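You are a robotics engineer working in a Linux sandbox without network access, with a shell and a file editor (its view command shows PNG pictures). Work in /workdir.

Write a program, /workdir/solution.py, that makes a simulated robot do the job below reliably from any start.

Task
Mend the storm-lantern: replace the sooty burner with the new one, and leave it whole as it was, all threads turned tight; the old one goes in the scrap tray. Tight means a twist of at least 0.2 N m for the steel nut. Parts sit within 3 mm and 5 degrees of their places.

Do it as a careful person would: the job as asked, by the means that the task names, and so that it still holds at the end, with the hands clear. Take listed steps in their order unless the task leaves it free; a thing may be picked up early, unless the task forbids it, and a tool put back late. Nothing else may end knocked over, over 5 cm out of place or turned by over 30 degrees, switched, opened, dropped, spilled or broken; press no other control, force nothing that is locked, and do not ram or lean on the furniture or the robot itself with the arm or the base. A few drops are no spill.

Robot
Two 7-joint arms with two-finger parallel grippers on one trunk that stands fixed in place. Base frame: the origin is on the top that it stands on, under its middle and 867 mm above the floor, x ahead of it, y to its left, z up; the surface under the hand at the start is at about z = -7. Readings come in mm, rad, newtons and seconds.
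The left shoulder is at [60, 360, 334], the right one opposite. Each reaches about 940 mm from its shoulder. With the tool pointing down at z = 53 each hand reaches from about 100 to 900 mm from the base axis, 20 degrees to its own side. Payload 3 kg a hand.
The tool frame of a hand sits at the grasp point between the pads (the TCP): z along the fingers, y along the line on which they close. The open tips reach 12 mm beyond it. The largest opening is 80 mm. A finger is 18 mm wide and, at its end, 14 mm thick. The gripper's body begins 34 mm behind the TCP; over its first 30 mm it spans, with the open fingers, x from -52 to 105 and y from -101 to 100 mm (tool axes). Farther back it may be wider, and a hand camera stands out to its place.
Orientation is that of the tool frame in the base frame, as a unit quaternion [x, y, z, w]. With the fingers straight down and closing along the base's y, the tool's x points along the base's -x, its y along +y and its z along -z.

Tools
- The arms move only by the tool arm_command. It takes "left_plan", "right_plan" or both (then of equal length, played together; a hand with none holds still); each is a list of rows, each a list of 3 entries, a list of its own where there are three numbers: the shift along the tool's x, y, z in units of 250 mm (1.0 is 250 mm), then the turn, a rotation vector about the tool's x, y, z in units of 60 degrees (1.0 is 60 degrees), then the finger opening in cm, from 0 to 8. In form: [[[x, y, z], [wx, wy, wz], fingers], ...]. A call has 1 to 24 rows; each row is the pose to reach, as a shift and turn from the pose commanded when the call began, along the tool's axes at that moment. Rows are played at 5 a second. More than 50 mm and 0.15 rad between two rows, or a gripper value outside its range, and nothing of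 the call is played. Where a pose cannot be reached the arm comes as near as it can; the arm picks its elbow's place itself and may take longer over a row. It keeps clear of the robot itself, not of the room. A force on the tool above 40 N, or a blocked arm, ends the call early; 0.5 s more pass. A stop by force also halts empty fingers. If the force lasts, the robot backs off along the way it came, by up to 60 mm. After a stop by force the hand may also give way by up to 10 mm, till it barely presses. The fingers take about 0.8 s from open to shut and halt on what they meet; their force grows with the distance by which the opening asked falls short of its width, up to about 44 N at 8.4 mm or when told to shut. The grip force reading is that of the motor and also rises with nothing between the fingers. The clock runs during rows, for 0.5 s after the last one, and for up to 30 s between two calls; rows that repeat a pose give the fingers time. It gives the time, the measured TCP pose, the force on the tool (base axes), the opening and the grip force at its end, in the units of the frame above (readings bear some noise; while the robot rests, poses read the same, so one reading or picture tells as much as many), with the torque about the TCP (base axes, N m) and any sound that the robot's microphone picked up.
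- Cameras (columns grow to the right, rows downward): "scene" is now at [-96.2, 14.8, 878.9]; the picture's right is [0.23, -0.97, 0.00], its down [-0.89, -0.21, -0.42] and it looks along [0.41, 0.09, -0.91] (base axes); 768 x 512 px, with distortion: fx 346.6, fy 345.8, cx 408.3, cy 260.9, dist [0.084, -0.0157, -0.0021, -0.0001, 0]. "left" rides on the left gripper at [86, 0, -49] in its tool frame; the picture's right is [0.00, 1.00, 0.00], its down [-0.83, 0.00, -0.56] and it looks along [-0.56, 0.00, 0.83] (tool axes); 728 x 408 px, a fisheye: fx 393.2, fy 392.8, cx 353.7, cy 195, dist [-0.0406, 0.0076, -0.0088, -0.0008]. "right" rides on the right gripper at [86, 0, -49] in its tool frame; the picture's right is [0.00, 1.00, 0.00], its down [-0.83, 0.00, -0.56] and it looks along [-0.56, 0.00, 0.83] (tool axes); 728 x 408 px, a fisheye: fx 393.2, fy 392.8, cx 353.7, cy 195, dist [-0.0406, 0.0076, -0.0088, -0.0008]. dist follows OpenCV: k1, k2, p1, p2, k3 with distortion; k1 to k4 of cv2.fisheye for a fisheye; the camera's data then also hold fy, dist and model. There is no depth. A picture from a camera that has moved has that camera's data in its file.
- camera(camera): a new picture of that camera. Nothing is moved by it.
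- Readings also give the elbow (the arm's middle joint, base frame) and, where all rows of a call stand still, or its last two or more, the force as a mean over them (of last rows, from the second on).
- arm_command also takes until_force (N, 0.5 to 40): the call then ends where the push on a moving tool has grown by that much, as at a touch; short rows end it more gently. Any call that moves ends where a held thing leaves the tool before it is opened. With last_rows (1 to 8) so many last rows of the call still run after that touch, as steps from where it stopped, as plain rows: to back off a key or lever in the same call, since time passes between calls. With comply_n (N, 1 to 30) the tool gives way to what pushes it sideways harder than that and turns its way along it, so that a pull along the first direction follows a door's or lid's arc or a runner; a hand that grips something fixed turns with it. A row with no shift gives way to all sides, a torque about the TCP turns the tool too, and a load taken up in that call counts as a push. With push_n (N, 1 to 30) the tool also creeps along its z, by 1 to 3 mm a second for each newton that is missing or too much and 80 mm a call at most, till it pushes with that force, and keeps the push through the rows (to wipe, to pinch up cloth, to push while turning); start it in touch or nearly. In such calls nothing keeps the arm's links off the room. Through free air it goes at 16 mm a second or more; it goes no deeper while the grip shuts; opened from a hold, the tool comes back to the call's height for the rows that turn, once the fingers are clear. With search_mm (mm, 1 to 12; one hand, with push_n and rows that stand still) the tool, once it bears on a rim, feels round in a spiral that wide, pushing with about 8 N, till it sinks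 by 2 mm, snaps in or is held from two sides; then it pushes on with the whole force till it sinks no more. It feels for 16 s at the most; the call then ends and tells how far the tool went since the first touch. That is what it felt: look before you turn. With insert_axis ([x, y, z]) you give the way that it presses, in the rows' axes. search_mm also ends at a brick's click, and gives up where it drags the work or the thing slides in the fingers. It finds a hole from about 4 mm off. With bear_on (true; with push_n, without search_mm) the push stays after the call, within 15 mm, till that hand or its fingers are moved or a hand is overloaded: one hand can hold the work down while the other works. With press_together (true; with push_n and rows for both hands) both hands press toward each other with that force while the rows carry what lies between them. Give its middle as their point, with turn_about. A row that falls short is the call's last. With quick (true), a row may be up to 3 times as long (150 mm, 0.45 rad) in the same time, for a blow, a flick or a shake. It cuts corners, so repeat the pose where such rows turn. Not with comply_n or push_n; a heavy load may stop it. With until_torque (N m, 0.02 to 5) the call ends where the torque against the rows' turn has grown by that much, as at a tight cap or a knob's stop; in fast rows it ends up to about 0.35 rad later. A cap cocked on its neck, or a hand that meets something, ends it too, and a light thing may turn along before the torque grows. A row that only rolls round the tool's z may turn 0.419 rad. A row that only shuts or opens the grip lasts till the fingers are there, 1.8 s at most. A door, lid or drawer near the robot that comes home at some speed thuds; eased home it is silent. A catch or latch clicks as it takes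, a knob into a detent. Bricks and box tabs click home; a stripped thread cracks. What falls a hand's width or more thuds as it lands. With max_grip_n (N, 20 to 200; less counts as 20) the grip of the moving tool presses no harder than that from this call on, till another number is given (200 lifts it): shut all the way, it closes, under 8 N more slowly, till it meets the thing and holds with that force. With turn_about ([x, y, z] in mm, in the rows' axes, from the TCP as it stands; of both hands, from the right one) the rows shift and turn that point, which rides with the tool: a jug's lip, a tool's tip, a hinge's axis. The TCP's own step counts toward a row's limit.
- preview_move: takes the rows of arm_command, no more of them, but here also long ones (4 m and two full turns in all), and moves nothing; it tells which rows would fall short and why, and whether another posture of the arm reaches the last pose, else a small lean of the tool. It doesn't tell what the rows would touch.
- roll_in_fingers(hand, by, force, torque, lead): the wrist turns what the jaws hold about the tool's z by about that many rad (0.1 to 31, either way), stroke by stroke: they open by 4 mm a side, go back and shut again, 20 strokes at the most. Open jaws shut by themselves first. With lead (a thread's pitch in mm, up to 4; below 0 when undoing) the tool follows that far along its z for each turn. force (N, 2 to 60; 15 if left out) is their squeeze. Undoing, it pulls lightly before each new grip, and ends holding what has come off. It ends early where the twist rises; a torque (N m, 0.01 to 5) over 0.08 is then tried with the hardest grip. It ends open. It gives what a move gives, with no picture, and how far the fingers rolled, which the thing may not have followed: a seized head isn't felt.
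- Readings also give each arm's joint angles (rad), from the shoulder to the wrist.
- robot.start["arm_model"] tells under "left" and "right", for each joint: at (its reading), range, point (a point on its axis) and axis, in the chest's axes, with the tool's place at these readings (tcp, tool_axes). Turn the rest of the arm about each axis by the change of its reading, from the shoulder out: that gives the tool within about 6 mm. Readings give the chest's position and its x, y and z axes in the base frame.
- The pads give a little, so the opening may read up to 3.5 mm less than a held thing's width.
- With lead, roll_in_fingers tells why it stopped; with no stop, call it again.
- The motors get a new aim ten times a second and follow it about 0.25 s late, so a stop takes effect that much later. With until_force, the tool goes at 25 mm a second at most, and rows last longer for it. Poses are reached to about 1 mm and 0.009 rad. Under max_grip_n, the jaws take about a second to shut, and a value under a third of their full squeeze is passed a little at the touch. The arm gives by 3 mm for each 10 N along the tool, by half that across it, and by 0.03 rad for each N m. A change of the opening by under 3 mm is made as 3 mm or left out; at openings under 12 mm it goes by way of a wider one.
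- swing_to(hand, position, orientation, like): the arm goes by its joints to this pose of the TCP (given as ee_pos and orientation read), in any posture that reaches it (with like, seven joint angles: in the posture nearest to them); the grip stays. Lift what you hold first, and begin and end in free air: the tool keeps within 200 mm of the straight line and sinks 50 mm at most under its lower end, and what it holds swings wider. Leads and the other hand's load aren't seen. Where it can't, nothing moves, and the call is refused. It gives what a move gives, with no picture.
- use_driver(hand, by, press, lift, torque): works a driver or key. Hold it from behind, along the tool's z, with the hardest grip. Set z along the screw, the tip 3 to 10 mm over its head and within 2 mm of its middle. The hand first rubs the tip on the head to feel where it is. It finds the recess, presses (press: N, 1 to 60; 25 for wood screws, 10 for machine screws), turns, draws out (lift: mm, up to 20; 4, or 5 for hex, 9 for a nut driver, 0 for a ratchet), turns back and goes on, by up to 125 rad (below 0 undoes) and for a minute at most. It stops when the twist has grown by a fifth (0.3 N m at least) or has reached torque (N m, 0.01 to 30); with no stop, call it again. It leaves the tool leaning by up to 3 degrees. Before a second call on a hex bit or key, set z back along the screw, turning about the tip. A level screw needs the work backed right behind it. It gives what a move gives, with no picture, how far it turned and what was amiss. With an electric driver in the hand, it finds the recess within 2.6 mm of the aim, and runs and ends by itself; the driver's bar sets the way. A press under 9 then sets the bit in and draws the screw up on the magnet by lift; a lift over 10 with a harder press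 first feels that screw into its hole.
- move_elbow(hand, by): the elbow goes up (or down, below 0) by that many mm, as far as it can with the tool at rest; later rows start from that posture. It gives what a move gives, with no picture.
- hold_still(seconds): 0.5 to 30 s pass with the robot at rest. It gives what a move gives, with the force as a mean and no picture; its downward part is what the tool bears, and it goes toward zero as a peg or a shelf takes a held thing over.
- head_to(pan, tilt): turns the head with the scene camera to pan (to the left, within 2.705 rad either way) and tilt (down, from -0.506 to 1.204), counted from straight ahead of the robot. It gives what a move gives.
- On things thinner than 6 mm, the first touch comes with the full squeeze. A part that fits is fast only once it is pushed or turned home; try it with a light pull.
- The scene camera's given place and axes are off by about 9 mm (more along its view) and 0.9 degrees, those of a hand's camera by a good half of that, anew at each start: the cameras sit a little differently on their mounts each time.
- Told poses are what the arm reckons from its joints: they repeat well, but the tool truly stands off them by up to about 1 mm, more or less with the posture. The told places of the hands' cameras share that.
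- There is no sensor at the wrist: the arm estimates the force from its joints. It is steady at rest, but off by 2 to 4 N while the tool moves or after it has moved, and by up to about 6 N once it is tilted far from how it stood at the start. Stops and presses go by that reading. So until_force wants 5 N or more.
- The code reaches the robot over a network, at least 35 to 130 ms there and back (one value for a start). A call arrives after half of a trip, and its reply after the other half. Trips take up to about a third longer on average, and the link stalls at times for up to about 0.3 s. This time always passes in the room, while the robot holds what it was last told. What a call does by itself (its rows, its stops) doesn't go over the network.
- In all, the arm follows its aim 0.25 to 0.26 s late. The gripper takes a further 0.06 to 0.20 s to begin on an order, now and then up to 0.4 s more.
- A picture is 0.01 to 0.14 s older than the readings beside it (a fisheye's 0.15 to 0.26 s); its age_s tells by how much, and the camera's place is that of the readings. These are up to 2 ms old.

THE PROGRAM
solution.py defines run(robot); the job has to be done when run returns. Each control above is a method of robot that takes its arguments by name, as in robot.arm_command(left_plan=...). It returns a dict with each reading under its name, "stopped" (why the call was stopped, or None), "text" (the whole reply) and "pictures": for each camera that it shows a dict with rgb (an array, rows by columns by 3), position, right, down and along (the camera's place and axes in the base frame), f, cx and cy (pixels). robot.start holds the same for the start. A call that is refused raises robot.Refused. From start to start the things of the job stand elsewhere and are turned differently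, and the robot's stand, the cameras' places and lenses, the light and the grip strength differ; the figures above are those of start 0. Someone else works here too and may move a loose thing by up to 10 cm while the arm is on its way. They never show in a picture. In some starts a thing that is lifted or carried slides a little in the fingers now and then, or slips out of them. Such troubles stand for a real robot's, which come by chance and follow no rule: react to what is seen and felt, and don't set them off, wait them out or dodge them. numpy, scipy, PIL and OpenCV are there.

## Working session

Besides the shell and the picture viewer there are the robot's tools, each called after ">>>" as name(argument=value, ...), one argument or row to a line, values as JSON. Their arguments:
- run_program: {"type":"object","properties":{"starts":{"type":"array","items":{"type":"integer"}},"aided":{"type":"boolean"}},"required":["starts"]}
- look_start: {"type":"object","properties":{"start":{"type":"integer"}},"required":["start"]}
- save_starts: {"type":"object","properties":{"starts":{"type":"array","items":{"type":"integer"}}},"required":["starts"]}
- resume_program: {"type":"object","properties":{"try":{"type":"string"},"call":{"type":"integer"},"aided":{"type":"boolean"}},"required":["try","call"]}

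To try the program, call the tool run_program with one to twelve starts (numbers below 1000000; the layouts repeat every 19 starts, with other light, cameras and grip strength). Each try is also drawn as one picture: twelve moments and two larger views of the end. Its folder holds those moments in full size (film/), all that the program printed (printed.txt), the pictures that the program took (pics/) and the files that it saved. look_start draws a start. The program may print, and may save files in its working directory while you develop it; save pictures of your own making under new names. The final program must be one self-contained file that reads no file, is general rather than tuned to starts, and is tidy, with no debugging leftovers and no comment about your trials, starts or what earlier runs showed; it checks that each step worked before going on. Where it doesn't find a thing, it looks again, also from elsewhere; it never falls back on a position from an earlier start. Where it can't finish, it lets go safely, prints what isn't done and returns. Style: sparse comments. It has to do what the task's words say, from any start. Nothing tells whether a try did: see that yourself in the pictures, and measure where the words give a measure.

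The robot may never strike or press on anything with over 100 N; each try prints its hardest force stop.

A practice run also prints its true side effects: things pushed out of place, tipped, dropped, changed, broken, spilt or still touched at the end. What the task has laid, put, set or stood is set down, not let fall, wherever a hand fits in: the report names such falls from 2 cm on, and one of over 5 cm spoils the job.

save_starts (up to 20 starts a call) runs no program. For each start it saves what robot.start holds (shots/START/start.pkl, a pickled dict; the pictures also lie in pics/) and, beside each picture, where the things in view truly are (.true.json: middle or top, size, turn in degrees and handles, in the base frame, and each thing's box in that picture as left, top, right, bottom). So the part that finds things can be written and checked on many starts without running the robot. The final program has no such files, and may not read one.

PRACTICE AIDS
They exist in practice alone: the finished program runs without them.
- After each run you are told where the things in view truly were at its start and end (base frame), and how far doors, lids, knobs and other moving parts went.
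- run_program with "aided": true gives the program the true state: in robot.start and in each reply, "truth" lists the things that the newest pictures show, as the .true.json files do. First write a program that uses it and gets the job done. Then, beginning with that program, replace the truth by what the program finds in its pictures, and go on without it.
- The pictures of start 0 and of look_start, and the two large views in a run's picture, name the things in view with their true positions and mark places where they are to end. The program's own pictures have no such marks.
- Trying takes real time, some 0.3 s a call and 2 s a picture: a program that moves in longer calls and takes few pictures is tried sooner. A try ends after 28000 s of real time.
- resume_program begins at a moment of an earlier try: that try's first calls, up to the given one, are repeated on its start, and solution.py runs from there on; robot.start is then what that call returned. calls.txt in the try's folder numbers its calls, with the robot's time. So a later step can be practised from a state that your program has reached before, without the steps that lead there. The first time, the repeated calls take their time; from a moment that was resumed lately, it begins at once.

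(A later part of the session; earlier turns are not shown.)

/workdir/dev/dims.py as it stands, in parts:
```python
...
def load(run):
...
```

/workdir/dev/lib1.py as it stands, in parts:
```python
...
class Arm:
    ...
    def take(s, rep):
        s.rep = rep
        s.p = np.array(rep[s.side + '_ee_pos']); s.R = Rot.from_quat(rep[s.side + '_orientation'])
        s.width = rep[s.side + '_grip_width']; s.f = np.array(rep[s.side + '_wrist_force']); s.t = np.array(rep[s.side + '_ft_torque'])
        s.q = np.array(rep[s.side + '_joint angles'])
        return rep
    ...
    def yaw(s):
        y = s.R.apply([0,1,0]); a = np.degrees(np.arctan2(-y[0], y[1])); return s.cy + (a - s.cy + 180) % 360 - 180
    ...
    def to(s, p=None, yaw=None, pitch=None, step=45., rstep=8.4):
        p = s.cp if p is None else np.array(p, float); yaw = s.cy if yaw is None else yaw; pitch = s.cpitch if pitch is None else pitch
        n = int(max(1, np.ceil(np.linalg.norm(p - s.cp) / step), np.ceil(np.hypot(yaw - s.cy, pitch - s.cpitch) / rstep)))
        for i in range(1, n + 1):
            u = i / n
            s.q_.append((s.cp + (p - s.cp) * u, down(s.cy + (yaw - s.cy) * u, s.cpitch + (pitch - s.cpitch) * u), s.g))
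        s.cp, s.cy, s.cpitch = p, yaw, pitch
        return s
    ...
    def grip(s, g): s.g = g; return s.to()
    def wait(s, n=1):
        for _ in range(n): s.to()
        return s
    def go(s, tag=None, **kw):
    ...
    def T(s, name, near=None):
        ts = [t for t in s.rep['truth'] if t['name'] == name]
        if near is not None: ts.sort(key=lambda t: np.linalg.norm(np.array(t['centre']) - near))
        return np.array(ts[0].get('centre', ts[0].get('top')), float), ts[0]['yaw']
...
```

```bash
cd /workdir && python - <<'EOF'
import pickle, numpy as np
np.set_printoptions(precision=2, suppress=True, linewidth=200)
for run in ('009_start5','009_start13'):
    L = pickle.load(open(f'runs/{run}/log.pkl','rb'))
    C=[l for l in L if l['kind']=='call']
    for i,l in enumerate(C):
        r=l['rep']
        if l['tag'] in ('break','more') or (l['tag'] or '').startswith('nuton'): continue
        if l['n']>6 and (run=='009_start5' or l['tag']): print(i,l['tag'], np.array(r['right_joint angles']), np.array(r['right_elbow']).round(), r['right_wrist_force'], r['right_ft_torque'])
s=pickle.load(open('shots/5/start.pkl','rb'))
print([j['range'] for j in s['arm_model']['right']['joints']] if 'joints' in s['arm_model']['right'] else s['arm_model']['right'])
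EOF
f() { cat runs/$1/printed.txt | sed -e 's/ q7 [-0-9.]*//; s/ r t [0-9.]* p \[[^]]*\]//; s/ *T n tank/ ::/; s/stopped in row.*//' | tr -s ' ' | awk '/^ ::/{sub(/\| el nut[^|]*$/,""); printf "%s", $0; next}{printf "\n%s", $0}' | cut -c1-200; }; f 009_start1 | tail -n +11 | awk 'NR<22 || NR%2==0'; f 009_start3 | tail -n +11
```

```text
0 None [ 0.21  0.04  0.09  1.96 -0.01  1.14  0.3 ] [ 153. -333.  646.] [3.3, -0.5, 0.4] [-0.01, 0.37, -0.02]
1 None [ 0.58  0.01  0.53  2.39 -0.    0.74  0.79] [ 100. -284.  649.] [3.0, -0.9, 1.1] [0.12, 0.33, 0.08]
11 None [ 0.35  0.09  0.76  2.4  -0.1   0.68 -3.44] [ 123. -277.  644.] [2.4, 0.2, 1.0] [-0.09, 0.24, 0.02]
12 None [ 0.39  0.01  0.72  2.39 -0.01  0.74  0.8 ] [  99. -285.  650.] [2.9, 0.5, 0.8] [-0.02, 0.19, 0.0]
13 None [-0.02  0.14  1.12  2.4  -0.2   0.69 -3.36] [ 142. -287.  642.] [2.7, 0.9, 0.8] [-0.14, 0.28, 0.12]
14 None [ 0.09  0.01  1.02  2.39 -0.02  0.75  0.8 ] [  99. -286.  650.] [2.6, 0.4, -0.2] [-0.06, 0.25, -0.04]
15 None [-0.37  0.85  1.53  2.33 -1.02  1.08 -2.81] [ 313. -369.  540.] [2.1, -0.6, -0.9] [0.13, 0.31, -0.03]
16 None [-0.23  0.02  1.34  2.39 -0.03  0.75  0.81] [ 103. -288.  650.] [3.7, 0.5, -1.6] [-0.17, 0.32, -0.02]
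17 None [-0.37  1.01  1.57  2.31 -1.13  1.21 -2.76] [ 339. -379.  503.] [0.9, -1.1, 0.5] [0.2, 0.19, 0.04]
18 None [-0.37  0.05  1.48  2.39 -0.07  0.75  0.84] [ 113. -292.  649.] [2.4, -0.4, 1.0] [0.07, 0.23, 0.13]
19 None [-0.37  1.02  1.58  2.31 -1.14  1.21 -2.76] [ 340. -380.  501.] [1.5, -1.9, -0.1] [-0.24, 0.25, 0.12]
20 None [-0.37  0.08  1.48  2.39 -0.11  0.75  0.88] [ 119. -295.  649.] [2.5, -1.6, 0.2] [0.21, 0.22, 0.02]
21 None [-0.37  1.02  1.58  2.31 -1.15  1.22 -2.75] [ 341. -381.  499.] [1.7, -1.6, -0.9] [0.09, 0.16, -0.07]
22 None [-0.39  0.07  1.49  2.39 -0.1   0.75  0.87] [ 118. -295.  649.] [2.9, -0.5, 0.2] [0.11, 0.32, -0.02]
23 None [-0.37  1.01  1.58  2.31 -1.13  1.21 -2.76] [ 339. -379.  503.] [-0.4, -2.2, 1.5] [0.26, 0.1, 0.05]
24 None [-0.36  0.06  1.47  2.39 -0.09  0.75  0.86] [ 114. -293.  649.] [2.5, -1.1, 1.3] [0.2, 0.28, -0.12]
25 None [-0.37  1.01  1.58  2.3  -1.13  1.22 -2.76] [ 339. -379.  502.] [3.0, 0.4, 0.7] [0.12, 0.2, -0.09]
26 None [-0.38  0.08  1.49  2.38 -0.11  0.76  0.88] [ 120. -295.  649.] [1.4, 0.3, -1.0] [0.06, 0.05, -0.03]
27 None [-0.37  1.01  1.58  2.31 -1.13  1.21 -2.76] [ 339. -380.  503.] [1.3, 4.1, 0.6] [-0.01, 0.27, -0.02]
28 None [-0.37  0.07  1.48  2.39 -0.11  0.75  0.87] [ 118. -294.  649.] [0.8, 0.1, 1.8] [0.06, -0.03, 0.07]
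31 off [-0.41  0.15  1.52  2.38 -0.23  0.76  0.66] [ 141. -305.  646.] [1.8, 1.0, -1.7] [-0.05, 0.2, -0.15]
32 hi [-0.39  1.02  1.64  2.29 -1.1   1.26 -2.77] [ 338. -386.  504.] [0.6, -1.2, -0.1] [0.06, 0.1, 0.1]
56 doup [-0.16  0.17  1.26  2.4  -0.25  0.7   0.96] [ 149. -295.  641.] [3.6, 4.7, 2.5] [-0.03, 0.03, 0.18]
57 None [-0.44  0.53  1.57  2.35 -0.69  0.91 -3.02] [ 239. -353.  607.] [4.0, -0.3, 1.0] [-0.11, 0.4, -0.03]
58 doup [ 0.2   0.09  0.91  2.4  -0.11  0.68  0.87] [ 124. -281.  645.] [7.4, 4.6, 1.1] [0.07, 0.44, 0.09]
59 None [ 0.23  0.01  0.88  2.39 -0.01  0.74 -3.51] [  99. -286.  650.] [4.0, 0.4, 0.4] [-0.09, 0.38, 0.03]
60 doup [ 0.49  0.07  0.61  2.4  -0.06  0.68  0.83] [ 115. -277.  645.] [6.6, 6.5, 2.5] [0.09, 0.17, -0.01]
61 None [ 0.49  0.    0.62  2.39 -0.    0.74 -3.51] [  98. -286.  650.] [3.4, -0.2, -0.2] [-0.06, 0.39, 0.04]
62 doup [ 0.65  0.06  0.45  2.4  -0.04  0.68  0.83] [ 112. -275.  645.] [7.3, 6.1, 3.3] [-0.03, 0.37, 0.02]
63 None [ 0.62  0.    0.48  2.4   0.    0.74 -3.52] [  97. -286.  650.] [3.4, 0.1, 0.6] [-0.03, 0.39, 0.06]
64 doup [ 0.75  0.06  0.35  2.4  -0.03  0.68  0.81] [ 111. -274.  645.] [7.3, 6.1, 1.2] [-0.03, 0.23, -0.03]
65 None [ 0.7   0.    0.4   2.4   0.    0.74 -3.52] [  97. -286.  650.] [4.4, -0.1, 0.4] [0.07, 0.43, -0.01]
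66 doup [ 0.81  0.06  0.29  2.4  -0.02  0.67  0.81] [ 109. -273.  645.] [7.7, 6.5, 5.6] [0.27, 0.29, -0.07]
67 None [ 0.75  0.    0.35  2.39  0.01  0.74 -3.51] [  98. -286.  650.] [1.8, 1.0, -0.2] [-0.01, 0.12, -0.04]
68 doup [ 0.85  0.06  0.26  2.4  -0.02  0.67  0.8 ] [ 109. -273.  645.] [8.8, 7.6, 6.5] [0.05, 0.18, 0.03]
69 None [ 0.79  0.    0.32  2.39 -0.    0.74 -3.51] [  98. -285.  650.] [1.1, 1.4, 0.8] [-0.16, 0.09, -0.03]
70 doup [ 0.85  0.06  0.26  2.4  -0.03  0.68 -0.36] [ 109. -273.  645.] [10.8, 9.0, 9.7] [0.02, 0.34, -0.04]
71 None [ 0.8   0.    0.31  2.4   0.    0.74 -3.51] [  97. -286.  650.] [3.2, 0.5, -0.8] [-0.14, 0.41, -0.04]
73 tight [ 0.83  0.04  0.28  2.4  -0.03  0.68 -2.23] [ 107. -276.  646.] [8.5, 10.5, 23.7] [-0.13, 0.29, 0.07]
74 tight [ 0.85  0.05  0.25  2.39 -0.03  0.68 -0.98] [ 107. -275.  646.] [13.1, 12.3, 22.0] [-0.1, 0.24, 0.13]
75 tight [ 0.88  0.05  0.22  2.39 -0.03  0.68  0.28] [ 107. -275.  646.] [13.6, 6.7, 21.5] [-0.18, 0.36, -0.04]
76 tight [ 0.89  0.05  0.21  2.39 -0.03  0.69  0.8 ] [ 107. -275.  646.] [15.0, 5.6, 22.1] [-0.27, 0.43, 0.16]
78 last [ 0.82  0.07  0.29  2.4  -0.04  0.67 -3.48] [ 111. -271.  644.] [5.1, 2.9, 0.6] [-0.08, 0.16, 0.05]
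79 tight [ 0.85  0.06  0.26  2.41 -0.03  0.67 -2.23] [ 110. -272.  644.] [2.8, 5.5, -1.8] [-0.16, 0.04, -0.01]
80 tight [ 0.87  0.06  0.24  2.41 -0.03  0.66 -0.98] [ 109. -272.  645.] [7.3, 4.4, 2.4] [0.16, 0.49, -0.02]
81 tight [ 0.9   0.07  0.21  2.4  -0.02  0.67  0.28] [ 109. -271.  644.] [7.8, 6.0, 0.8] [0.0, 0.53, 0.07]
82 tight [ 0.91  0.06  0.2   2.41 -0.02  0.67  0.8 ] [ 109. -271.  644.] [7.3, 2.3, 1.6] [-0.06, 0.34, 0.07]
84 last [ 0.84  0.06  0.27  2.41 -0.02  0.67 -3.49] [ 110. -272.  645.] [3.3, -1.5, -0.5] [0.12, 0.27, 0.11]
85 tight [ 0.84  0.06  0.27  2.41 -0.03  0.67 -3.24] [ 110. -272.  644.] [2.6, -0.8, -1.2] [0.08, 0.24, -0.14]
27 off [-0.22 -0.71  1.4   2.49  0.87  1.    0.63] [-113. -238.  583.] [0.2, -0.7, 1.9] [0.34, 0.07, -0.01]
28 hi [ 0.47 -0.16  0.73  2.55  0.16  0.72 -3.62] [  43. -307.  656.] [-1.0, -1.2, -1.2] [0.4, -0.1, 0.0]
52 doup [-0.15 -0.34  1.38  2.54  0.51  0.73  1.58] [ -16. -266.  638.] [1.4, 4.8, 3.6] [0.37, 0.01, 0.07]
54 doup [ 0.26 -0.12  0.95  2.57  0.17  0.65  1.84] [  51. -293.  654.] [-0.6, 2.2, 1.9] [0.32, -0.08, 0.12]
56 doup [ 0.54 -0.09  0.66  2.57  0.09  0.65  1.89] [  66. -297.  655.] [-0.3, 3.0, 1.5] [0.17, 0.05, 0.08]
58 doup [ 0.67 -0.08  0.53  2.57  0.07  0.64  1.91] [  70. -299.  655.] [0.7, 4.6, 1.9] [0.44, -0.02, 0.09]
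60 doup [ 0.74 -0.08  0.46  2.57  0.06  0.64  1.92] [  72. -300.  655.] [1.1, 2.6, 2.3] [0.45, 0.16, 0.3]
62 doup [ 0.78 -0.07  0.41  2.56  0.05  0.64  1.92] [  75. -298.  654.] [-0.6, 5.9, 3.4] [0.35, -0.04, 0.03]
67 tight [ 0.93 -0.07  0.27  2.56  0.04  0.64 -0.26] [  76. -302.  655.] [4.3, 11.9, 13.7] [0.29, 0.07, 0.07]
68 tight [ 0.82 -0.08  0.37  2.57  0.05  0.64  1.54] [  74. -301.  655.] [2.8, -0.8, -0.8] [0.43, -0.18, 0.13]
{'at': [0.21363, 0.04485, 0.08604, 1.95459, -0.00436, 1.14179, 0.30055], 'range': [[-2.86234, 2.86234], [-1.72788, 1.72788], [-2.86234, 2.86234], [0.10472, 3.03687], [-2.86234, 2.86234], [-0.57596, 3.12414], [-3.64774, 2.07694]], 'point': [[60.0, -360.0, 0.0], [60.0, -360.0, 0.0], [73.8, -357.0, 315.7], [152.6, -332.7, 312.0], [519.0, -219.1, 227.5], [519.0, -219.1, 227.5], [603.0, -193.0, 120.6]], 'axis': [[0.0, 0.0, 1.0], [-0.212, 0.9773, 0.0], [0.0438, 0.0095, 0.999], [-0.2952, 0.9554, 0.0039], [0.8686, 0.27, -0.4155], [-0.2969, 0.9549, -0.0002], [0.0005, 0.0, -1.0]], 'slides': [False, False, False, False, False, False, False], 'tcp': [603.1, -193.0, 20.6], 'tool_axes': [[-1.0, -0.0008, -0.0005], [-0.0008, 1.0, 0.0], [0.0005, 0.0, -1.0]]}
break err [ 0. 0. -0.1] yaw 38.4/38.6 w 25.6 gf 26.2 f [-0.6 0.3 -1.2] tz 0.03 
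free err [-0.3 0.4 -0.1] yaw 164.5/164.6 w 25.9 gf 27.4 f [ 1.1 0.5 -1. ] tz -0.05  :: [248 -30 99] y-101 t0 | el nut [259 24 185] y-34 t0 
off err [-0.4 0.3 -0.3] yaw 164.5/164.6 w 25.9 gf 28.5 f [ 0.5 -0.4 -1.3] tz -0.04 
hi err [ 0.1 0. -0.6] yaw 263.7/263.6 w 25.9 gf 27.5 f [ 0.7 0.4 -1.7] tz 0.0 
nuton (0, 0) err [-0.1 0.5 1. ] yaw 263.5/263.6 w 25.6 gf 27.5 f [-0.9 1.9 1.8] tz 0.01  :: [248 -30 99] y-101 t0 | el nut [259 24 185] y66 t0 
nuton (0.8, 0) err [-0.39 0. 1.3 ] yaw 263.5/263.6 w 25.6 gf 27.6 f [ 0.3 -1.3 3. ] tz -0.09  :: [248 -30 99] y-101 t0 | el nut [259 24 185] y67 t0 
STOP nuton (0, 0.8) err [ 0.4 0.19 15.2 ] yaw 263.7/263.6 w 25.6 gf 27.4 f [ 0.7 0.9 -1.6] tz -0.13  :: [248 -30 99] y-101 t0 | el nut [260 23 199] y67 t0 
STOP nuton (-1.6, 0) err [-0.12 0.29 15.1 ] yaw 263.7/263.7 w 25.6 gf 27.1 f [ 0.6 0.5 -1.8] tz -0.04  :: [248 -30 99] y-101 t0 | el nut [259 22 199] y67 t0 
nuton (0, -1.6) err [0.09 0.72 1.2 ] yaw 263.5/263.7 w 25.6 gf 27.5 f [1.7 3.3 0.4] tz 0.12  :: [247 -30 99] y-101 t0 | el nut [258 24 185] y67 t0 
STOP nuton (2.6, 0) err [ 0.21 -0.48 15.3 ] yaw 263.5/263.7 w 25.6 gf 27.6 f [-0.3 -0.2 0.4] tz -0.03  :: [247 -29 99] y-101 t0 | el nut [259 26 199] y68 t0 
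STOP nuton (0, 2.6) err [-0.08 0.29 15.3 ] yaw 263.7/263.5 w 25.6 gf 27.8 f [ 0. 0.4 -0.8] tz -0.01  :: [247 -29 99] y-101 t0 | el nut [262 24 199] y68 t0 
STOP nuton (0, 0) err [ 0.1 -0.4 15. ] yaw 263.7/263.7 w 25.6 gf 27.5 f [0.6 0.3 0.2] tz 0.02  :: [247 -29 99] y-101 t0 | el nut [259 23 199] y68 t1 
n [259. 24. 187.3]
doup err [-0.4 2.3 2.85] yaw 30.5/30.6 w 25.9 gf 27.8 f [-1.1 3.7 7.4] tz 0.06  :: [247 -28 99] y-103 t0 | el nut [258 26 188] y-165 t7 
doup err [0.7 2.3 1.59] yaw 30.3/30.6 w 26.2 gf 27.8 f [2.8 6. 2.8] tz -0.01  :: [246 -28 100] y-103 t1 | el nut [258 25 186] y-40 t1 
doup err [0.8 2.4 1.74] yaw 30.2/30.6 w 26.2 gf 27.6 f [5.3 6.2 1.8] tz -0.01  :: [246 -28 100] y-103 t1 | el nut [258 25 185] y84 t1 
doup err [1.6 3.1 2.79] yaw 30.5/30.6 w 26.2 gf 29.0 f [4.6 6.8 4.5] tz -0.04  :: [246 -28 100] y-103 t1 | el nut [258 25 185] y-150 t1 
doup err [0.5 2.3 1.94] yaw 30.3/30.6 w 25.9 gf 26.7 f [4.3 5.1 2.2] tz 0.02  :: [246 -28 100] y-104 t1 | el nut [258 25 184] y-15 t1 
doup err [0.9 2.2 3.38] yaw 30.1/30.6 w 25.6 gf 26.9 f [4.1 5.2 4.2] tz 0.01  :: [246 -28 101] y-104 t1 | el nut [258 24 184] y107 t1 
doup err [2.1 2.6 3.83] yaw 30.2/30.6 w 26.2 gf 27.8 f [6.3 6.7 4.6] tz -0.03  :: [246 -28 101] y-104 t2 | el nut [258 24 184] y-128 t2 
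doup err [1.6 2.7 3.48] yaw 30.5/30.6 w 26.2 gf 29.2 f [5.6 6.9 5.1] tz -0.1  :: [246 -28 101] y-103 t2 | el nut [257 24 184] y0 t2 
doup err [-0.7 0.7 0.28] yaw 226.1/226.6 w 25.9 gf 27.8 f [-0.1 4.3 0.6] tz -0.13  :: [249 -25 99] y-104 t0 | el nut [262 28 180] y-33 t0 
pre err [1.2 3.5 4.9] yaw 63.7/63.6 w 25.6 gf 26.6 f [4.6 8.6 8.1] tz -0.1 
tight err [-0.3 0.5 0.6] yaw 258.6/258.6 w 26.2 gf 28.5 f [ 0. -0.1 0.4] tz 0.0  :: [247 -25 99] y-103 t0 | el nut [260 29 180] y133 t0 
tight err [-1.1 0.7 0.7] yaw 248.7/248.6 w 26.2 gf 28.6 f [-0.5 1.4 5.1] tz 0.01  :: [247 -25 99] y-103 t0 | el nut [260 29 180] y123 t0 
tight err [-1. 0.9 0.7] yaw 238.5/238.6 w 26.2 gf 28.6 f [-0.3 4. -0.6] tz -0.06  :: [247 -25 99] y-104 t0 | el nut [261 29 180] y113 t0 
tight err [-0.9 1.1 0.7] yaw 228.8/228.6 w 26.2 gf 28.1 f [0.7 3.7 0. ] tz 0.1  :: [248 -25 99] y-104 t0 | el nut [261 28 180] y103 t0 
tight err [-0.5 1.5 0.6] yaw 218.5/218.6 w 26.2 gf 28.4 f [-2.2 4.1 3.3] tz 0.14  :: [248 -25 99] y-105 t0 | el nut [262 28 180] y93 t0 
 
break err [-0.2 -0.5 0.1] yaw 35.3/35.4 w 25.8 gf 27.4 f [-1.2 -0.3 1.6] tz -0.02 
free err [0.1 0. 0.4] yaw 98.3/98.4 w 25.8 gf 27.2 f [-2.1 2.1 3.6] tz 0.15  :: [273 106 94] y-104 t0 | el nut [287 159 180] y-36 t0 
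off err [-0.1 0.4 0.2] yaw 98.3/98.4 w 25.8 gf 27.3 f [-1.5 0.6 0.8] tz 0.0 
hi err [ 0.5 0. -0.1] yaw 267.1/267.4 w 25.8 gf 27.5 f [-0.9 1.5 1.2] tz 0.19 
nuton (0, 0) err [0.3 0.7 1.7] yaw 267.2/267.4 w 25.8 gf 27.7 f [-1.9 1.5 4. ] tz 0.23  :: [273 106 94] y-104 t0 | el nut [287 160 180] y133 t0 
nuton (0.8, 0) err [0.56 0.6 1.8 ] yaw 267.2/267.4 w 25.8 gf 27.4 f [1.3 3.2 2.8] tz 0.21  :: [274 107 94] y-105 t0 | el nut [287 160 180] y133 t0 
STOP nuton (0, 0.8) err [0. 1.54 1.6 ] yaw 267.2/267.4 w 25.8 gf 27.8 f [-1.3 0.3 2.4] tz 0.11  :: [274 107 94] y-105 t0 | el nut [288 160 180] y133 t0 
STOP nuton (-1.6, 0) err [ 0.17 0.4 15.9 ] yaw 267.2/267.2 w 25.8 gf 28.1 f [-1.7 0.4 2.4] tz 0.16  :: [274 107 94] y-105 t0 | el nut [287 158 194] y133 t0 
STOP nuton (0, -1.6) err [-0.2 -0.07 15.8 ] yaw 267.2/267.2 w 25.8 gf 28.2 f [-1. -0.2 1.5] tz 0.17  :: [274 107 94] y-105 t0 | el nut [285 159 194] y133 t1 
nuton (2.6, 0) err [ 0.68 -0.5 1.7 ] yaw 267.2/267.2 w 25.8 gf 27.4 f [ 1. -0.3 6.5] tz 0.07  :: [274 108 94] y-104 t0 | el nut [287 161 180] y133 t0 
STOP nuton (0, 2.6) err [ 0.2 -0.28 15.9 ] yaw 267.2/267.2 w 25.8 gf 27.6 f [-1.4 0. 1. ] tz 0.03  :: [274 108 94] y-104 t0 | el nut [290 159 194] y133 t1 
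STOP nuton (0, 0) err [-0.1 -0.2 15.7] yaw 267.2/267.2 w 25.8 gf 27.8 f [-0.7 -0.8 1.3] tz 0.13  :: [274 108 94] y-104 t0 | el nut [287 159 194] y133 t1 
n [287. 159. 182.3]
doup err [1.1 2. 1.97] yaw 27.3/27.4 w 25.8 gf 27.6 f [0.3 4.6 2.2] tz 0.13  :: [274 108 94] y-105 t0 | el nut [288 161 180] y-107 t0 
doup err [1.4 1.8 1.93] yaw 27.3/27.4 w 25.8 gf 27.4 f [3.4 4.4 3.7] tz 0.19  :: [273 107 95] y-105 t1 | el nut [286 160 181] y13 t1 
doup err [1.4 2.1 2.3] yaw 27.3/27.4 w 25.8 gf 27.3 f [2.9 4.8 2.4] tz 0.11  :: [273 107 95] y-105 t1 | el nut [286 160 180] y132 t1 
doup err [1.6 2.2 2.47] yaw 27.2/27.4 w 25.8 gf 27.5 f [3. 5.7 4.1] tz 0.04  :: [273 108 95] y-105 t1 | el nut [286 160 180] y-108 t1 
doup err [2. 2.2 2.63] yaw 27.4/27.4 w 25.8 gf 27.1 f [3.6 5.9 5.4] tz 0.06  :: [274 108 95] y-105 t1 | el nut [286 160 179] y12 t1 
doup err [1.8 2.5 2.3] yaw 27.2/27.4 w 25.8 gf 28.1 f [3. 4.6 3.7] tz 0.03  :: [273 108 95] y-105 t1 | el nut [286 160 179] y132 t1 
doup err [2.1 2.3 4.07] yaw 27.3/27.4 w 25.8 gf 27.7 f [3.3 7.4 5. ] tz 0.03  :: [273 108 96] y-105 t2 | el nut [285 160 179] y-107 t2 
doup err [2.2 2.9 4.68] yaw 46.2/46.4 w 25.8 gf 27.4 f [5.6 8.1 9. ] tz 0.22  :: [273 107 96] y-106 t2 | el nut [286 158 179] y32 t2 
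last err [0.6 0.5 0.5] yaw 267.2/267.4 w 26.2 gf 20.4 f [0.7 1.3 1.1] tz 0.16 
tight err [1.8 2.5 2.8] yaw 27.4/27.4 w 25.8 gf 18.4 f [3.4 5.8 4.7] tz 0.04  :: [273 108 95] y-105 t1 | el nut [286 160 177] y162 t1 
rest err [1.4 2.2 2.9] yaw 27.3/27.4 w 25.8 gf 19.4 f [3.1 6.6 5.3] tz 0.02 
last err [ 0.1 0.4 -0.2] yaw 267.6/267.4 w 25.8 gf 21.2 f [-1.6 0.4 2.3] tz -0.07 
STOP tight err [-0.5 0.4 -0.3] yaw -103.2/27.4 w 25.8 gf 20.6 f [-1.8 -0.3 0.1] tz 0.06  :: [274 110 94] y-104 t0 | el nut [287 163 175] y152 t0 
rest err [0. 0. 0.] yaw -103.2/-103.2 w 25.8 gf 20.9 f [-1.6 -0.4 0.1] tz 0.08 
more err [0. 0. 0.] yaw -104.9/-104.7 w 25.8 gf 21.2 f [-2.2 -0.1 0.9] tz 0.04  :: [274 110 94] y-104 t0 | el nut [287 163 175] y150 t0 
more err [-0.1 0. 0. ] yaw -106.4/-106.2 w 25.8 gf 20.5 f [-2.7 1.3 1.2] tz 0.02  :: [274 110 94] y-104 t0 | el nut [287 163 175] y149 t0 
more err [-0.2 0.1 0. ] yaw -107.7/-107.7 w 25.8 gf 20.5 f [-3.1 0.7 1.3] tz 0.07  :: [274 110 94] y-104 t0 | el nut [287 163 175] y148 t0 
more err [-0.3 0.1 0. ] yaw -109.2/-109.2 w 25.8 gf 20.8 f [-2. 1. 0.8] tz 0.05  :: [274 110 94] y-104 t0 | el nut [287 163 174] y146 t0 
open err [-0.2 0.1 -0.1] yaw -109.2/-109.2 w 29.6 gf 0.0 f [-1.4 0.8 0.6] tz 0.08  :: [274 110 94] y-104 t0 | el nut [287 163 174] y146 t0 
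 
```

View /workdir/runs/009_start5/film.png

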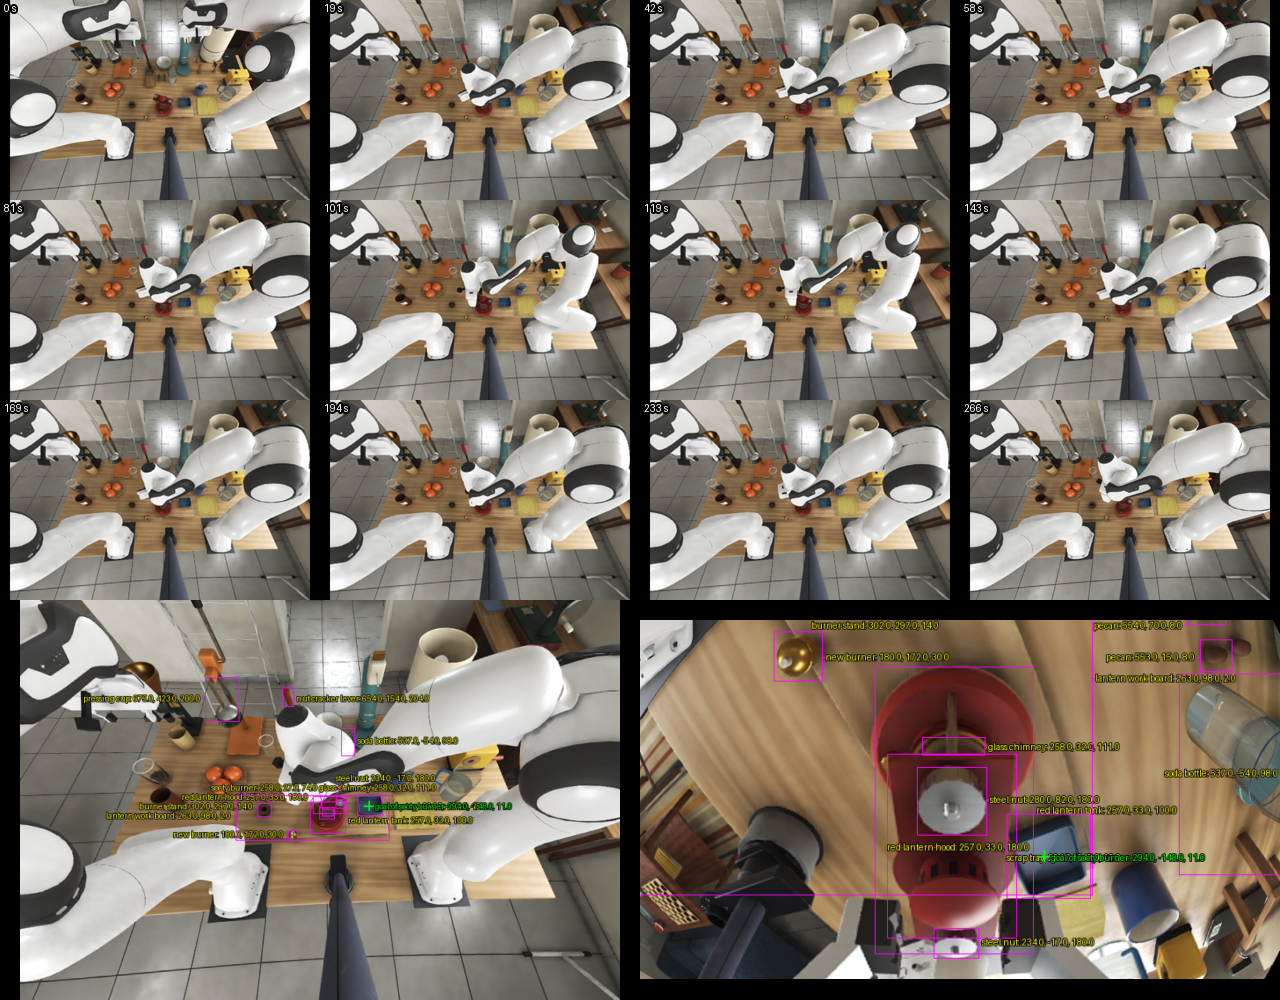

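```bash
cd /workdir && cat > dev/e6.py <<'EOF'
def main(robot):
    L, R = Arm(robot, 'left'), Arm(robot, 'right')
    c, ly = R.T('red lantern tank'); z0 = c[2] - 92.7; c[2] = z0; y1 = ly; ly += 180
    kind = int(np.argmin(np.abs(np.array([-30, -2, 32]) - c[1])))
    u = np.array([np.cos(np.radians(ly)), np.sin(np.radians(ly)), 0])
    L.to([400, 520, 420]).go()
    n, _ = R.T('steel nut', c + 55 * u); n[2] = z0 + 181
    hi = ly + 180 - 20
    def rd(tag):
        t = [R.take(robot.hold_still(seconds=s))['right_ft_torque'][2] for s in (0.5, 0.5, 2)]
        print(tag, 'cmd %.1f yaw %.1f' % (R.cy - hi, R.yaw() - hi), 'nut', R.T('steel nut', n)[1], 'tank', R.T('red lantern tank'), 'tz', t, R.f, R.width)
    R.to(n + UP * 80, hi).grip(36).to(n + UP * 27).wait().go()
    R.to(n, step=15).wait().go(); rd('open'); R.grip(10).wait(2).go(max_grip_n=(200, 200, 25)[kind]); rd('shut')
    R.to(n, hi + 20).wait().go(); rd('ccw')
    for k in range(-3, 30):
        R.to(n, hi - 4 * k, rstep=4).wait().go(); rd('cw')
        if abs(R.T('red lantern tank')[1] - y1) > 3: break
    R.grip(31).wait(2).go(); rd('open'); R.grip(10).wait(2).go(); rd('shut')
    for k in range(8): R.to(n, R.cy + 4, rstep=4).wait().go(); rd('ccw')
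    R.to(n, R.cy + 30, rstep=8).wait().go(); rd('ccw')
    R.to(n, R.cy - 10, rstep=8).wait().go(); rd('cw')
    R.to(n, R.cy - 90, rstep=(4, 8, 4)[kind]).go('ut', until_torque=(.3, .3, .4)[kind]); rd('stop')
    R.to(yaw=R.cy - 3).wait().go(); rd('cw')
    R.grip(31).wait(2).go(); rd('open'); print(R.rep['text'])
EOF
cat dev/lib1.py dev/e6.py > solution.py
```

```text
(no output)
```

>>> run_program(
  starts=[1,13,5],
  aided=true,
)

```text
start 1: the program ran to its end; ended at 271 s after 179 calls; force stops 0; side effects: pl hood is still touched; picture: runs/010_start1/film.png
truly, at the start (base frame, mm): red lantern tank middle [248.0, -30.0, 99.0], turned -102.0 degrees; new burner middle [302.0, 185.0, 29.0], turned -39.0 degrees; glass chimney middle [248.0, -30.0, 110.0], turned -102.0 degrees; red lantern hood middle [248.0, -30.0, 179.0], turned -102.0 degrees; steel nut middle [259.0, 24.0, 179.0], turned -102.0 degrees; steel nut middle [237.0, -84.0, 179.0], turned -102.0 degrees; sooty burner middle [248.0, -30.0, 68.0], turned -102.0 degrees; scrap top [240.0, -207.0, 10.0], turned -110.0 degrees; filter tap middle [615.0, -541.0, 185.0], turned to 0.0 degrees (shut 0.0, open 90.0); nut cracker lever middle [660.0, 17.0, 204.0], turned to -75.0 degrees (shut -75.0, open 4.0); soda maker head middle [746.0, -306.0, 323.0], turned to 80.0 degrees (shut 0.0, open 80.0); pressing cup middle [647.0, 287.0, 199.0], slid to 82.0 (shut 0.0, open 82.0); filter top middle [754.0, -526.0, 347.0], turned -84.0 degrees; mug middle [472.0, -463.0, 43.0], turned -64.0 degrees; soda bottle middle [569.0, -204.0, 97.0], turned -84.0 degrees; gas button middle [801.0, -300.0, 332.0], slid to -0.0 (shut 0.0, open 5.0)
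truly, at the end (base frame, mm): red lantern tank middle [255.0, -30.0, 99.0], turned -99.0 degrees; new burner middle [302.0, 186.0, 29.0], turned -39.0 degrees; glass chimney middle [255.0, -30.0, 110.0], turned -99.0 degrees; red lantern hood middle [255.0, -30.0, 179.0], turned -99.0 degrees; steel nut middle [264.0, 24.0, 179.0], turned -102.0 degrees; steel nut middle [246.0, -84.0, 179.0], turned -99.0 degrees; sooty burner middle [255.0, -30.0, 68.0], turned -99.0 degrees; scrap top [240.0, -207.0, 10.0], turned -110.0 degrees; burner stand middle [282.0, 118.0, 14.0], turned -90.0 degrees; lantern work board middle [247.0, -82.0, 2.0], turned -90.0 degrees; scrap tray middle [240.0, -207.0, 17.0], turned -110.0 degrees; orange half middle [389.0, 320.0, 28.0], turned -84.0 degrees; orange half middle [458.0, 289.0, 28.0], turned -84.0 degrees; pecan middle [571.0, -78.0, 8.0], turned -4.0 degrees; coffee bean jar middle [418.0, 594.0, 47.0], turned -84.0 degrees; round serving board middle [432.0, 324.0, 4.0], turned -84.0 degrees
truly, parts that move: filter tap turns from 0 (shut) to 90 (open) degrees: 0 at the start, 0 to 0 on the way, 0 at the end; nut cracker lever turns from -75 (shut) to 4 (open) degrees: -75 at the start, -75 to -75 on the way, -75 at the end; soda maker head turns from 0 (shut) to 80 (open) degrees: 80 at the start, 80 to 80 on the way, 80 at the end; pressing cup slides from 0 (shut) to 82 (open) mm: 82 at the start, 82 to 82 on the way, 82 at the end; gas button slides from 0 (shut) to 5 (open) mm: -0 at the start, -0 to -0 on the way, -0 at the end
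) tz [0.02, 0.0, -0.01] [-0.2  1.5 -2.3] 25.3
open cmd -55.0 yaw -54.8 nut -102.0 tank (array([255., -30.,  99.]), -99.0) tz [-0.08, -0.08, -0.09] [-0.2  1.2 -2.1] 31.4
clock: 270.6
left_ee_pos: [400.6, 519.7, 419.8]
left_orientation: [-0.001, 1.0, 0.0, 0.0]
left_wrist_force: [-2.3, -1.9, 0.0]
left_mean force: [-2.27, -1.79, 0.04]
left_ft_torque: [0.1, -0.23, 0.01]
left_grip_width: 80.0
left_finger_force: 0.0
left_joint angles: [0.047, -0.635, -0.387, 2.398, -0.232, 1.347, -0.216]
left_elbow: [-63.9, 397.2, 634.1]
right_ee_pos: [259.6, 24.6, 187.3]
right_orientation: [1.0, 0.028, -0.001, -0.001]
right_wrist_force: [-0.2, 1.2, -2.1]
right_mean force: [-0.27, 1.25, -2.14]
right_ft_torque: [-0.06, 0.09, -0.09]
right_grip_width: 31.4
right_finger_force: 0.1
right_joint angles: [1.045, -0.093, 0.049, 2.606, 0.01, 0.628, -2.114]
right_elbow: [82.9, -312.9, 656.0]
chest position: [0.1, 0.3, 334.0]
chest axes: [[1.0, 0.0, 0.0], [0.0, 1.0, 0.0], [0.0, 0.0, 1.0]]
head pan, tilt: [-0.059, 1.14]

start 13: the program ran to its end; ended at 299 s after 207 calls; force stops 0; side effects: none; picture: runs/010_start13/film.png
truly, at the start (base frame, mm): red lantern tank middle [226.0, -2.0, 99.0], turned -88.0 degrees; new burner middle [170.0, 165.0, 30.0], turned 41.0 degrees; glass chimney middle [226.0, -2.0, 111.0], turned -88.0 degrees; red lantern hood middle [226.0, -2.0, 179.0], turned -88.0 degrees; steel nut middle [224.0, 53.0, 179.0], turned -88.0 degrees; steel nut middle [228.0, -57.0, 179.0], turned -88.0 degrees; sooty burner middle [226.0, -2.0, 68.0], turned -88.0 degrees; scrap top [270.0, -246.0, 11.0], turned -88.0 degrees; soda maker head middle [704.0, -265.0, 324.0], turned to 80.0 degrees (shut 0.0, open 80.0); filter top middle [692.0, -485.0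, 348.0], turned -89.0 degrees; gas button middle [759.0, -264.0, 332.0], slid to -0.0 (shut 0.0, open 5.0); filter tap middle [552.0, -487.0, 185.0], turned to 0.0 degrees (shut 0.0, open 90.0); nut cracker lever middle [648.0, 65.0, 204.0], turned to -75.0 degrees (shut -75.0, open 4.0); filter crock middle [670.0, -485.0, 218.0], turned -89.0 degrees; soda maker middle [696.0, -265.0, 163.0], turned -89.0 degrees; pressing cup middle [661.0, 335.0, 199.0], slid to 82.0 (shut 0.0, open 82.0)
truly, at the end (base frame, mm): red lantern tank middle [247.0, 2.0, 99.0], turned -70.0 degrees; new burner middle [170.0, 165.0, 30.0], turned 41.0 degrees; glass chimney middle [247.0, 2.0, 111.0], turned -70.0 degrees; red lantern hood middle [247.0, 2.0, 179.0], turned -70.0 degrees; steel nut middle [228.0, 54.0, 179.0], turned -92.0 degrees; steel nut middle [266.0, -50.0, 179.0], turned -70.0 degrees; sooty burner middle [247.0, 2.0, 68.0], turned -70.0 degrees; scrap top [269.0, -246.0, 11.0], turned -88.0 degrees; lantern work board middle [226.0, -2.0, 2.0], turned -88.0 degrees; burner stand middle [254.0, 199.0, 14.0], turned -88.0 degrees; scrap tray middle [269.0, -246.0, 18.0], turned -88.0 degrees; pecan middle [551.0, -22.0, 8.0], turned -9.0 degrees; soda bottle middle [538.0, -147.0, 98.0], turned -89.0 degrees; pressing cup middle [661.0, 335.0, 199.0], slid to 82.0 (shut 0.0, open 82.0); pecan middle [552.0, -77.0, 8.0], turned -9.0 degrees; coffee caddy middle [332.0, 570.0, 40.0], turned -89.0 degrees
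truly, parts that move: soda maker head turns from 0 (shut) to 80 (open) degrees: 80 at the start, 80 to 80 on the way, 80 at the end; gas button slides from 0 (shut) to 5 (open) mm: -0 at the start, -0 to -0 on the way, -0 at the end; filter tap turns from 0 (shut) to 90 (open) degrees: 0 at the start, 0 to 0 on the way, 0 at the end; nut cracker lever turns from -75 (shut) to 4 (open) degrees: -75 at the start, -75 to -75 on the way, -75 at the end; pressing cup slides from 0 (shut) to 82 (open) mm: 82 at the start, 82 to 82 on the way, 82 at the end
 -70.0) tz [0.11, 0.13, 0.09] [-0.2 -0.9  1. ] 25.8
open cmd -68.1 yaw -67.9 nut -92.0 tank (array([247.,   2.,  99.]), -70.0) tz [0.09, 0.09, 0.1] [-0.5 -1.3  1.5] 31.0
clock: 299.3
left_ee_pos: [400.5, 519.4, 419.3]
left_orientation: [0.001, 1.0, 0.0, -0.001]
left_wrist_force: [-1.5, 0.0, -0.5]
left_mean force: [-1.66, 0.01, -0.39]
left_ft_torque: [-0.02, 0.04, 0.13]
left_grip_width: 80.0
left_finger_force: 0.1
left_joint angles: [0.072, -0.641, -0.407, 2.398, -0.244, 1.351, -0.208]
left_elbow: [-65.0, 402.1, 633.1]
right_ee_pos: [223.9, 54.2, 187.3]
right_orientation: [0.999, 0.036, 0.001, 0.0]
right_wrist_force: [-0.5, -1.3, 1.5]
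right_mean force: [-0.56, -1.31, 1.54]
right_ft_torque: [0.3, 0.01, 0.1]
right_grip_width: 31.0
right_finger_force: 0.1
right_joint angles: [1.014, -0.063, 0.183, 2.569, 0.017, 0.634, -2.033]
right_elbow: [80.0, -299.9, 655.0]
chest position: [0.1, 0.0, 334.1]
chest axes: [[1.0, 0.0, 0.0], [0.0, 1.0, 0.0], [0.0, 0.0, 1.0]]
head pan, tilt: [-0.169, 1.058]

start 5: the program ran to its end; ended at 308 s after 207 calls; force stops 0; side effects: none; picture: runs/010_start5/film.png
truly, at the start (base frame, mm): red lantern tank middle [258.0, 32.0, 100.0], turned -114.0 degrees; new burner middle [182.0, 175.0, 30.0], turned 65.0 degrees; glass chimney middle [258.0, 32.0, 111.0], turned -114.0 degrees; red lantern hood middle [258.0, 32.0, 180.0], turned -114.0 degrees; steel nut middle [280.0, 82.0, 180.0], turned -114.0 degrees; steel nut middle [236.0, -19.0, 180.0], turned -114.0 degrees; sooty burner middle [258.0, 32.0, 69.0], turned -114.0 degrees; scrap top [296.0, -145.0, 11.0], turned -91.0 degrees; soda maker head middle [700.0, -177.0, 324.0], turned to 80.0 degrees (shut 0.0, open 80.0); gas button middle [755.0, -178.0, 332.0], slid to -0.0 (shut 0.0, open 5.0); filter top middle [681.0, -397.0, 348.0], turned -91.0 degrees; soda maker middle [692.0, -177.0, 163.0], turned -91.0 degrees; filter crock middle [658.0, -397.0, 218.0], turned -91.0 degrees; filter tap middle [541.0, -395.0, 185.0], turned to 0.0 degrees (shut 0.0, open 90.0); nut cracker lever middle [654.0, 154.0, 204.0], turned to -75.0 degrees (shut -75.0, open 4.0); soda bottle middle [537.0, -54.0, 98.0], turned -91.0 degrees
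truly, at the end (base frame, mm): red lantern tank middle [258.0, 31.0, 100.0], turned -115.0 degrees; new burner middle [182.0, 175.0, 30.0], turned 65.0 degrees; glass chimney middle [258.0, 31.0, 111.0], turned -115.0 degrees; red lantern hood middle [258.0, 31.0, 180.0], turned -115.0 degrees; steel nut middle [281.0, 81.0, 180.0], turned -120.0 degrees; steel nut middle [235.0, -19.0, 180.0], turned -115.0 degrees; sooty burner middle [258.0, 31.0, 69.0], turned -115.0 degrees; scrap top [296.0, -145.0, 11.0], turned -91.0 degrees; lantern work board middle [265.0, 100.0, 2.0], turned -91.0 degrees; burner stand middle [304.0, 300.0, 14.0], turned -91.0 degrees; scrap tray middle [296.0, -145.0, 18.0], turned -91.0 degrees; soda bottle middle [537.0, -54.0, 98.0], turned -91.0 degrees; pecan middle [554.0, 70.0, 8.0], turned -11.0 degrees; pecan middle [553.0, 15.0, 8.0], turned -11.0 degrees; pressing cup middle [675.0, 423.0, 200.0], slid to 82.0 (shut 0.0, open 82.0); pecan middle [599.0, 70.0, 8.0], turned -11.0 degrees
truly, parts that move: soda maker head turns from 0 (shut) to 80 (open) degrees: 80 at the start, 80 to 80 on the way, 80 at the end; gas button slides from 0 (shut) to 5 (open) mm: -0 at the start, -0 to -0 on the way, -0 at the end; filter tap turns from 0 (shut) to 90 (open) degrees: 0 at the start, 0 to 0 on the way, 0 at the end; nut cracker lever turns from -75 (shut) to 4 (open) degrees: -75 at the start, -75 to -75 on the way, -75 at the end; pressing cup slides from 0 (shut) to 82 (open) mm: 82 at the start, 82 to 82 on the way, 82 at the end
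, -115.0) tz [0.2, 0.12, 0.08] [ 2.   0.9 -0.1] 25.6
open cmd -92.9 yaw -92.2 nut -120.0 tank (array([258.,  31., 100.]), -115.0) tz [0.01, 0.02, 0.02] [ 1.3  0.2 -0.2] 30.8
clock: 308.2
left_ee_pos: [399.7, 520.2, 419.4]
left_orientation: [0.0, 1.0, 0.0, 0.0]
left_wrist_force: [0.2, 0.1, 0.4]
left_mean force: [0.15, 0.14, 0.35]
left_ft_torque: [-0.04, -0.03, 0.04]
left_grip_width: 80.0
left_finger_force: 0.1
left_joint angles: [-0.051, -0.616, -0.314, 2.403, -0.185, 1.335, -0.265]
left_elbow: [-60.0, 379.0, 637.2]
right_ee_pos: [280.2, 82.8, 188.0]
right_orientation: [0.92, -0.392, 0.0, -0.001]
right_wrist_force: [1.3, 0.2, -0.2]
right_mean force: [1.29, 0.22, -0.21]
right_ft_torque: [0.04, 0.08, 0.02]
right_grip_width: 30.8
right_finger_force: 0.1
right_joint angles: [0.766, 0.068, 0.342, 2.405, -0.037, 0.67, -1.197]
right_elbow: [112.1, -272.0, 643.8]
chest position: [-0.1, -0.0, 334.0]
chest axes: [[1.0, 0.0, 0.0], [0.0, 1.0, 0.0], [0.0, 0.0, 1.0]]
head pan, tilt: [-0.045, 1.136]
```

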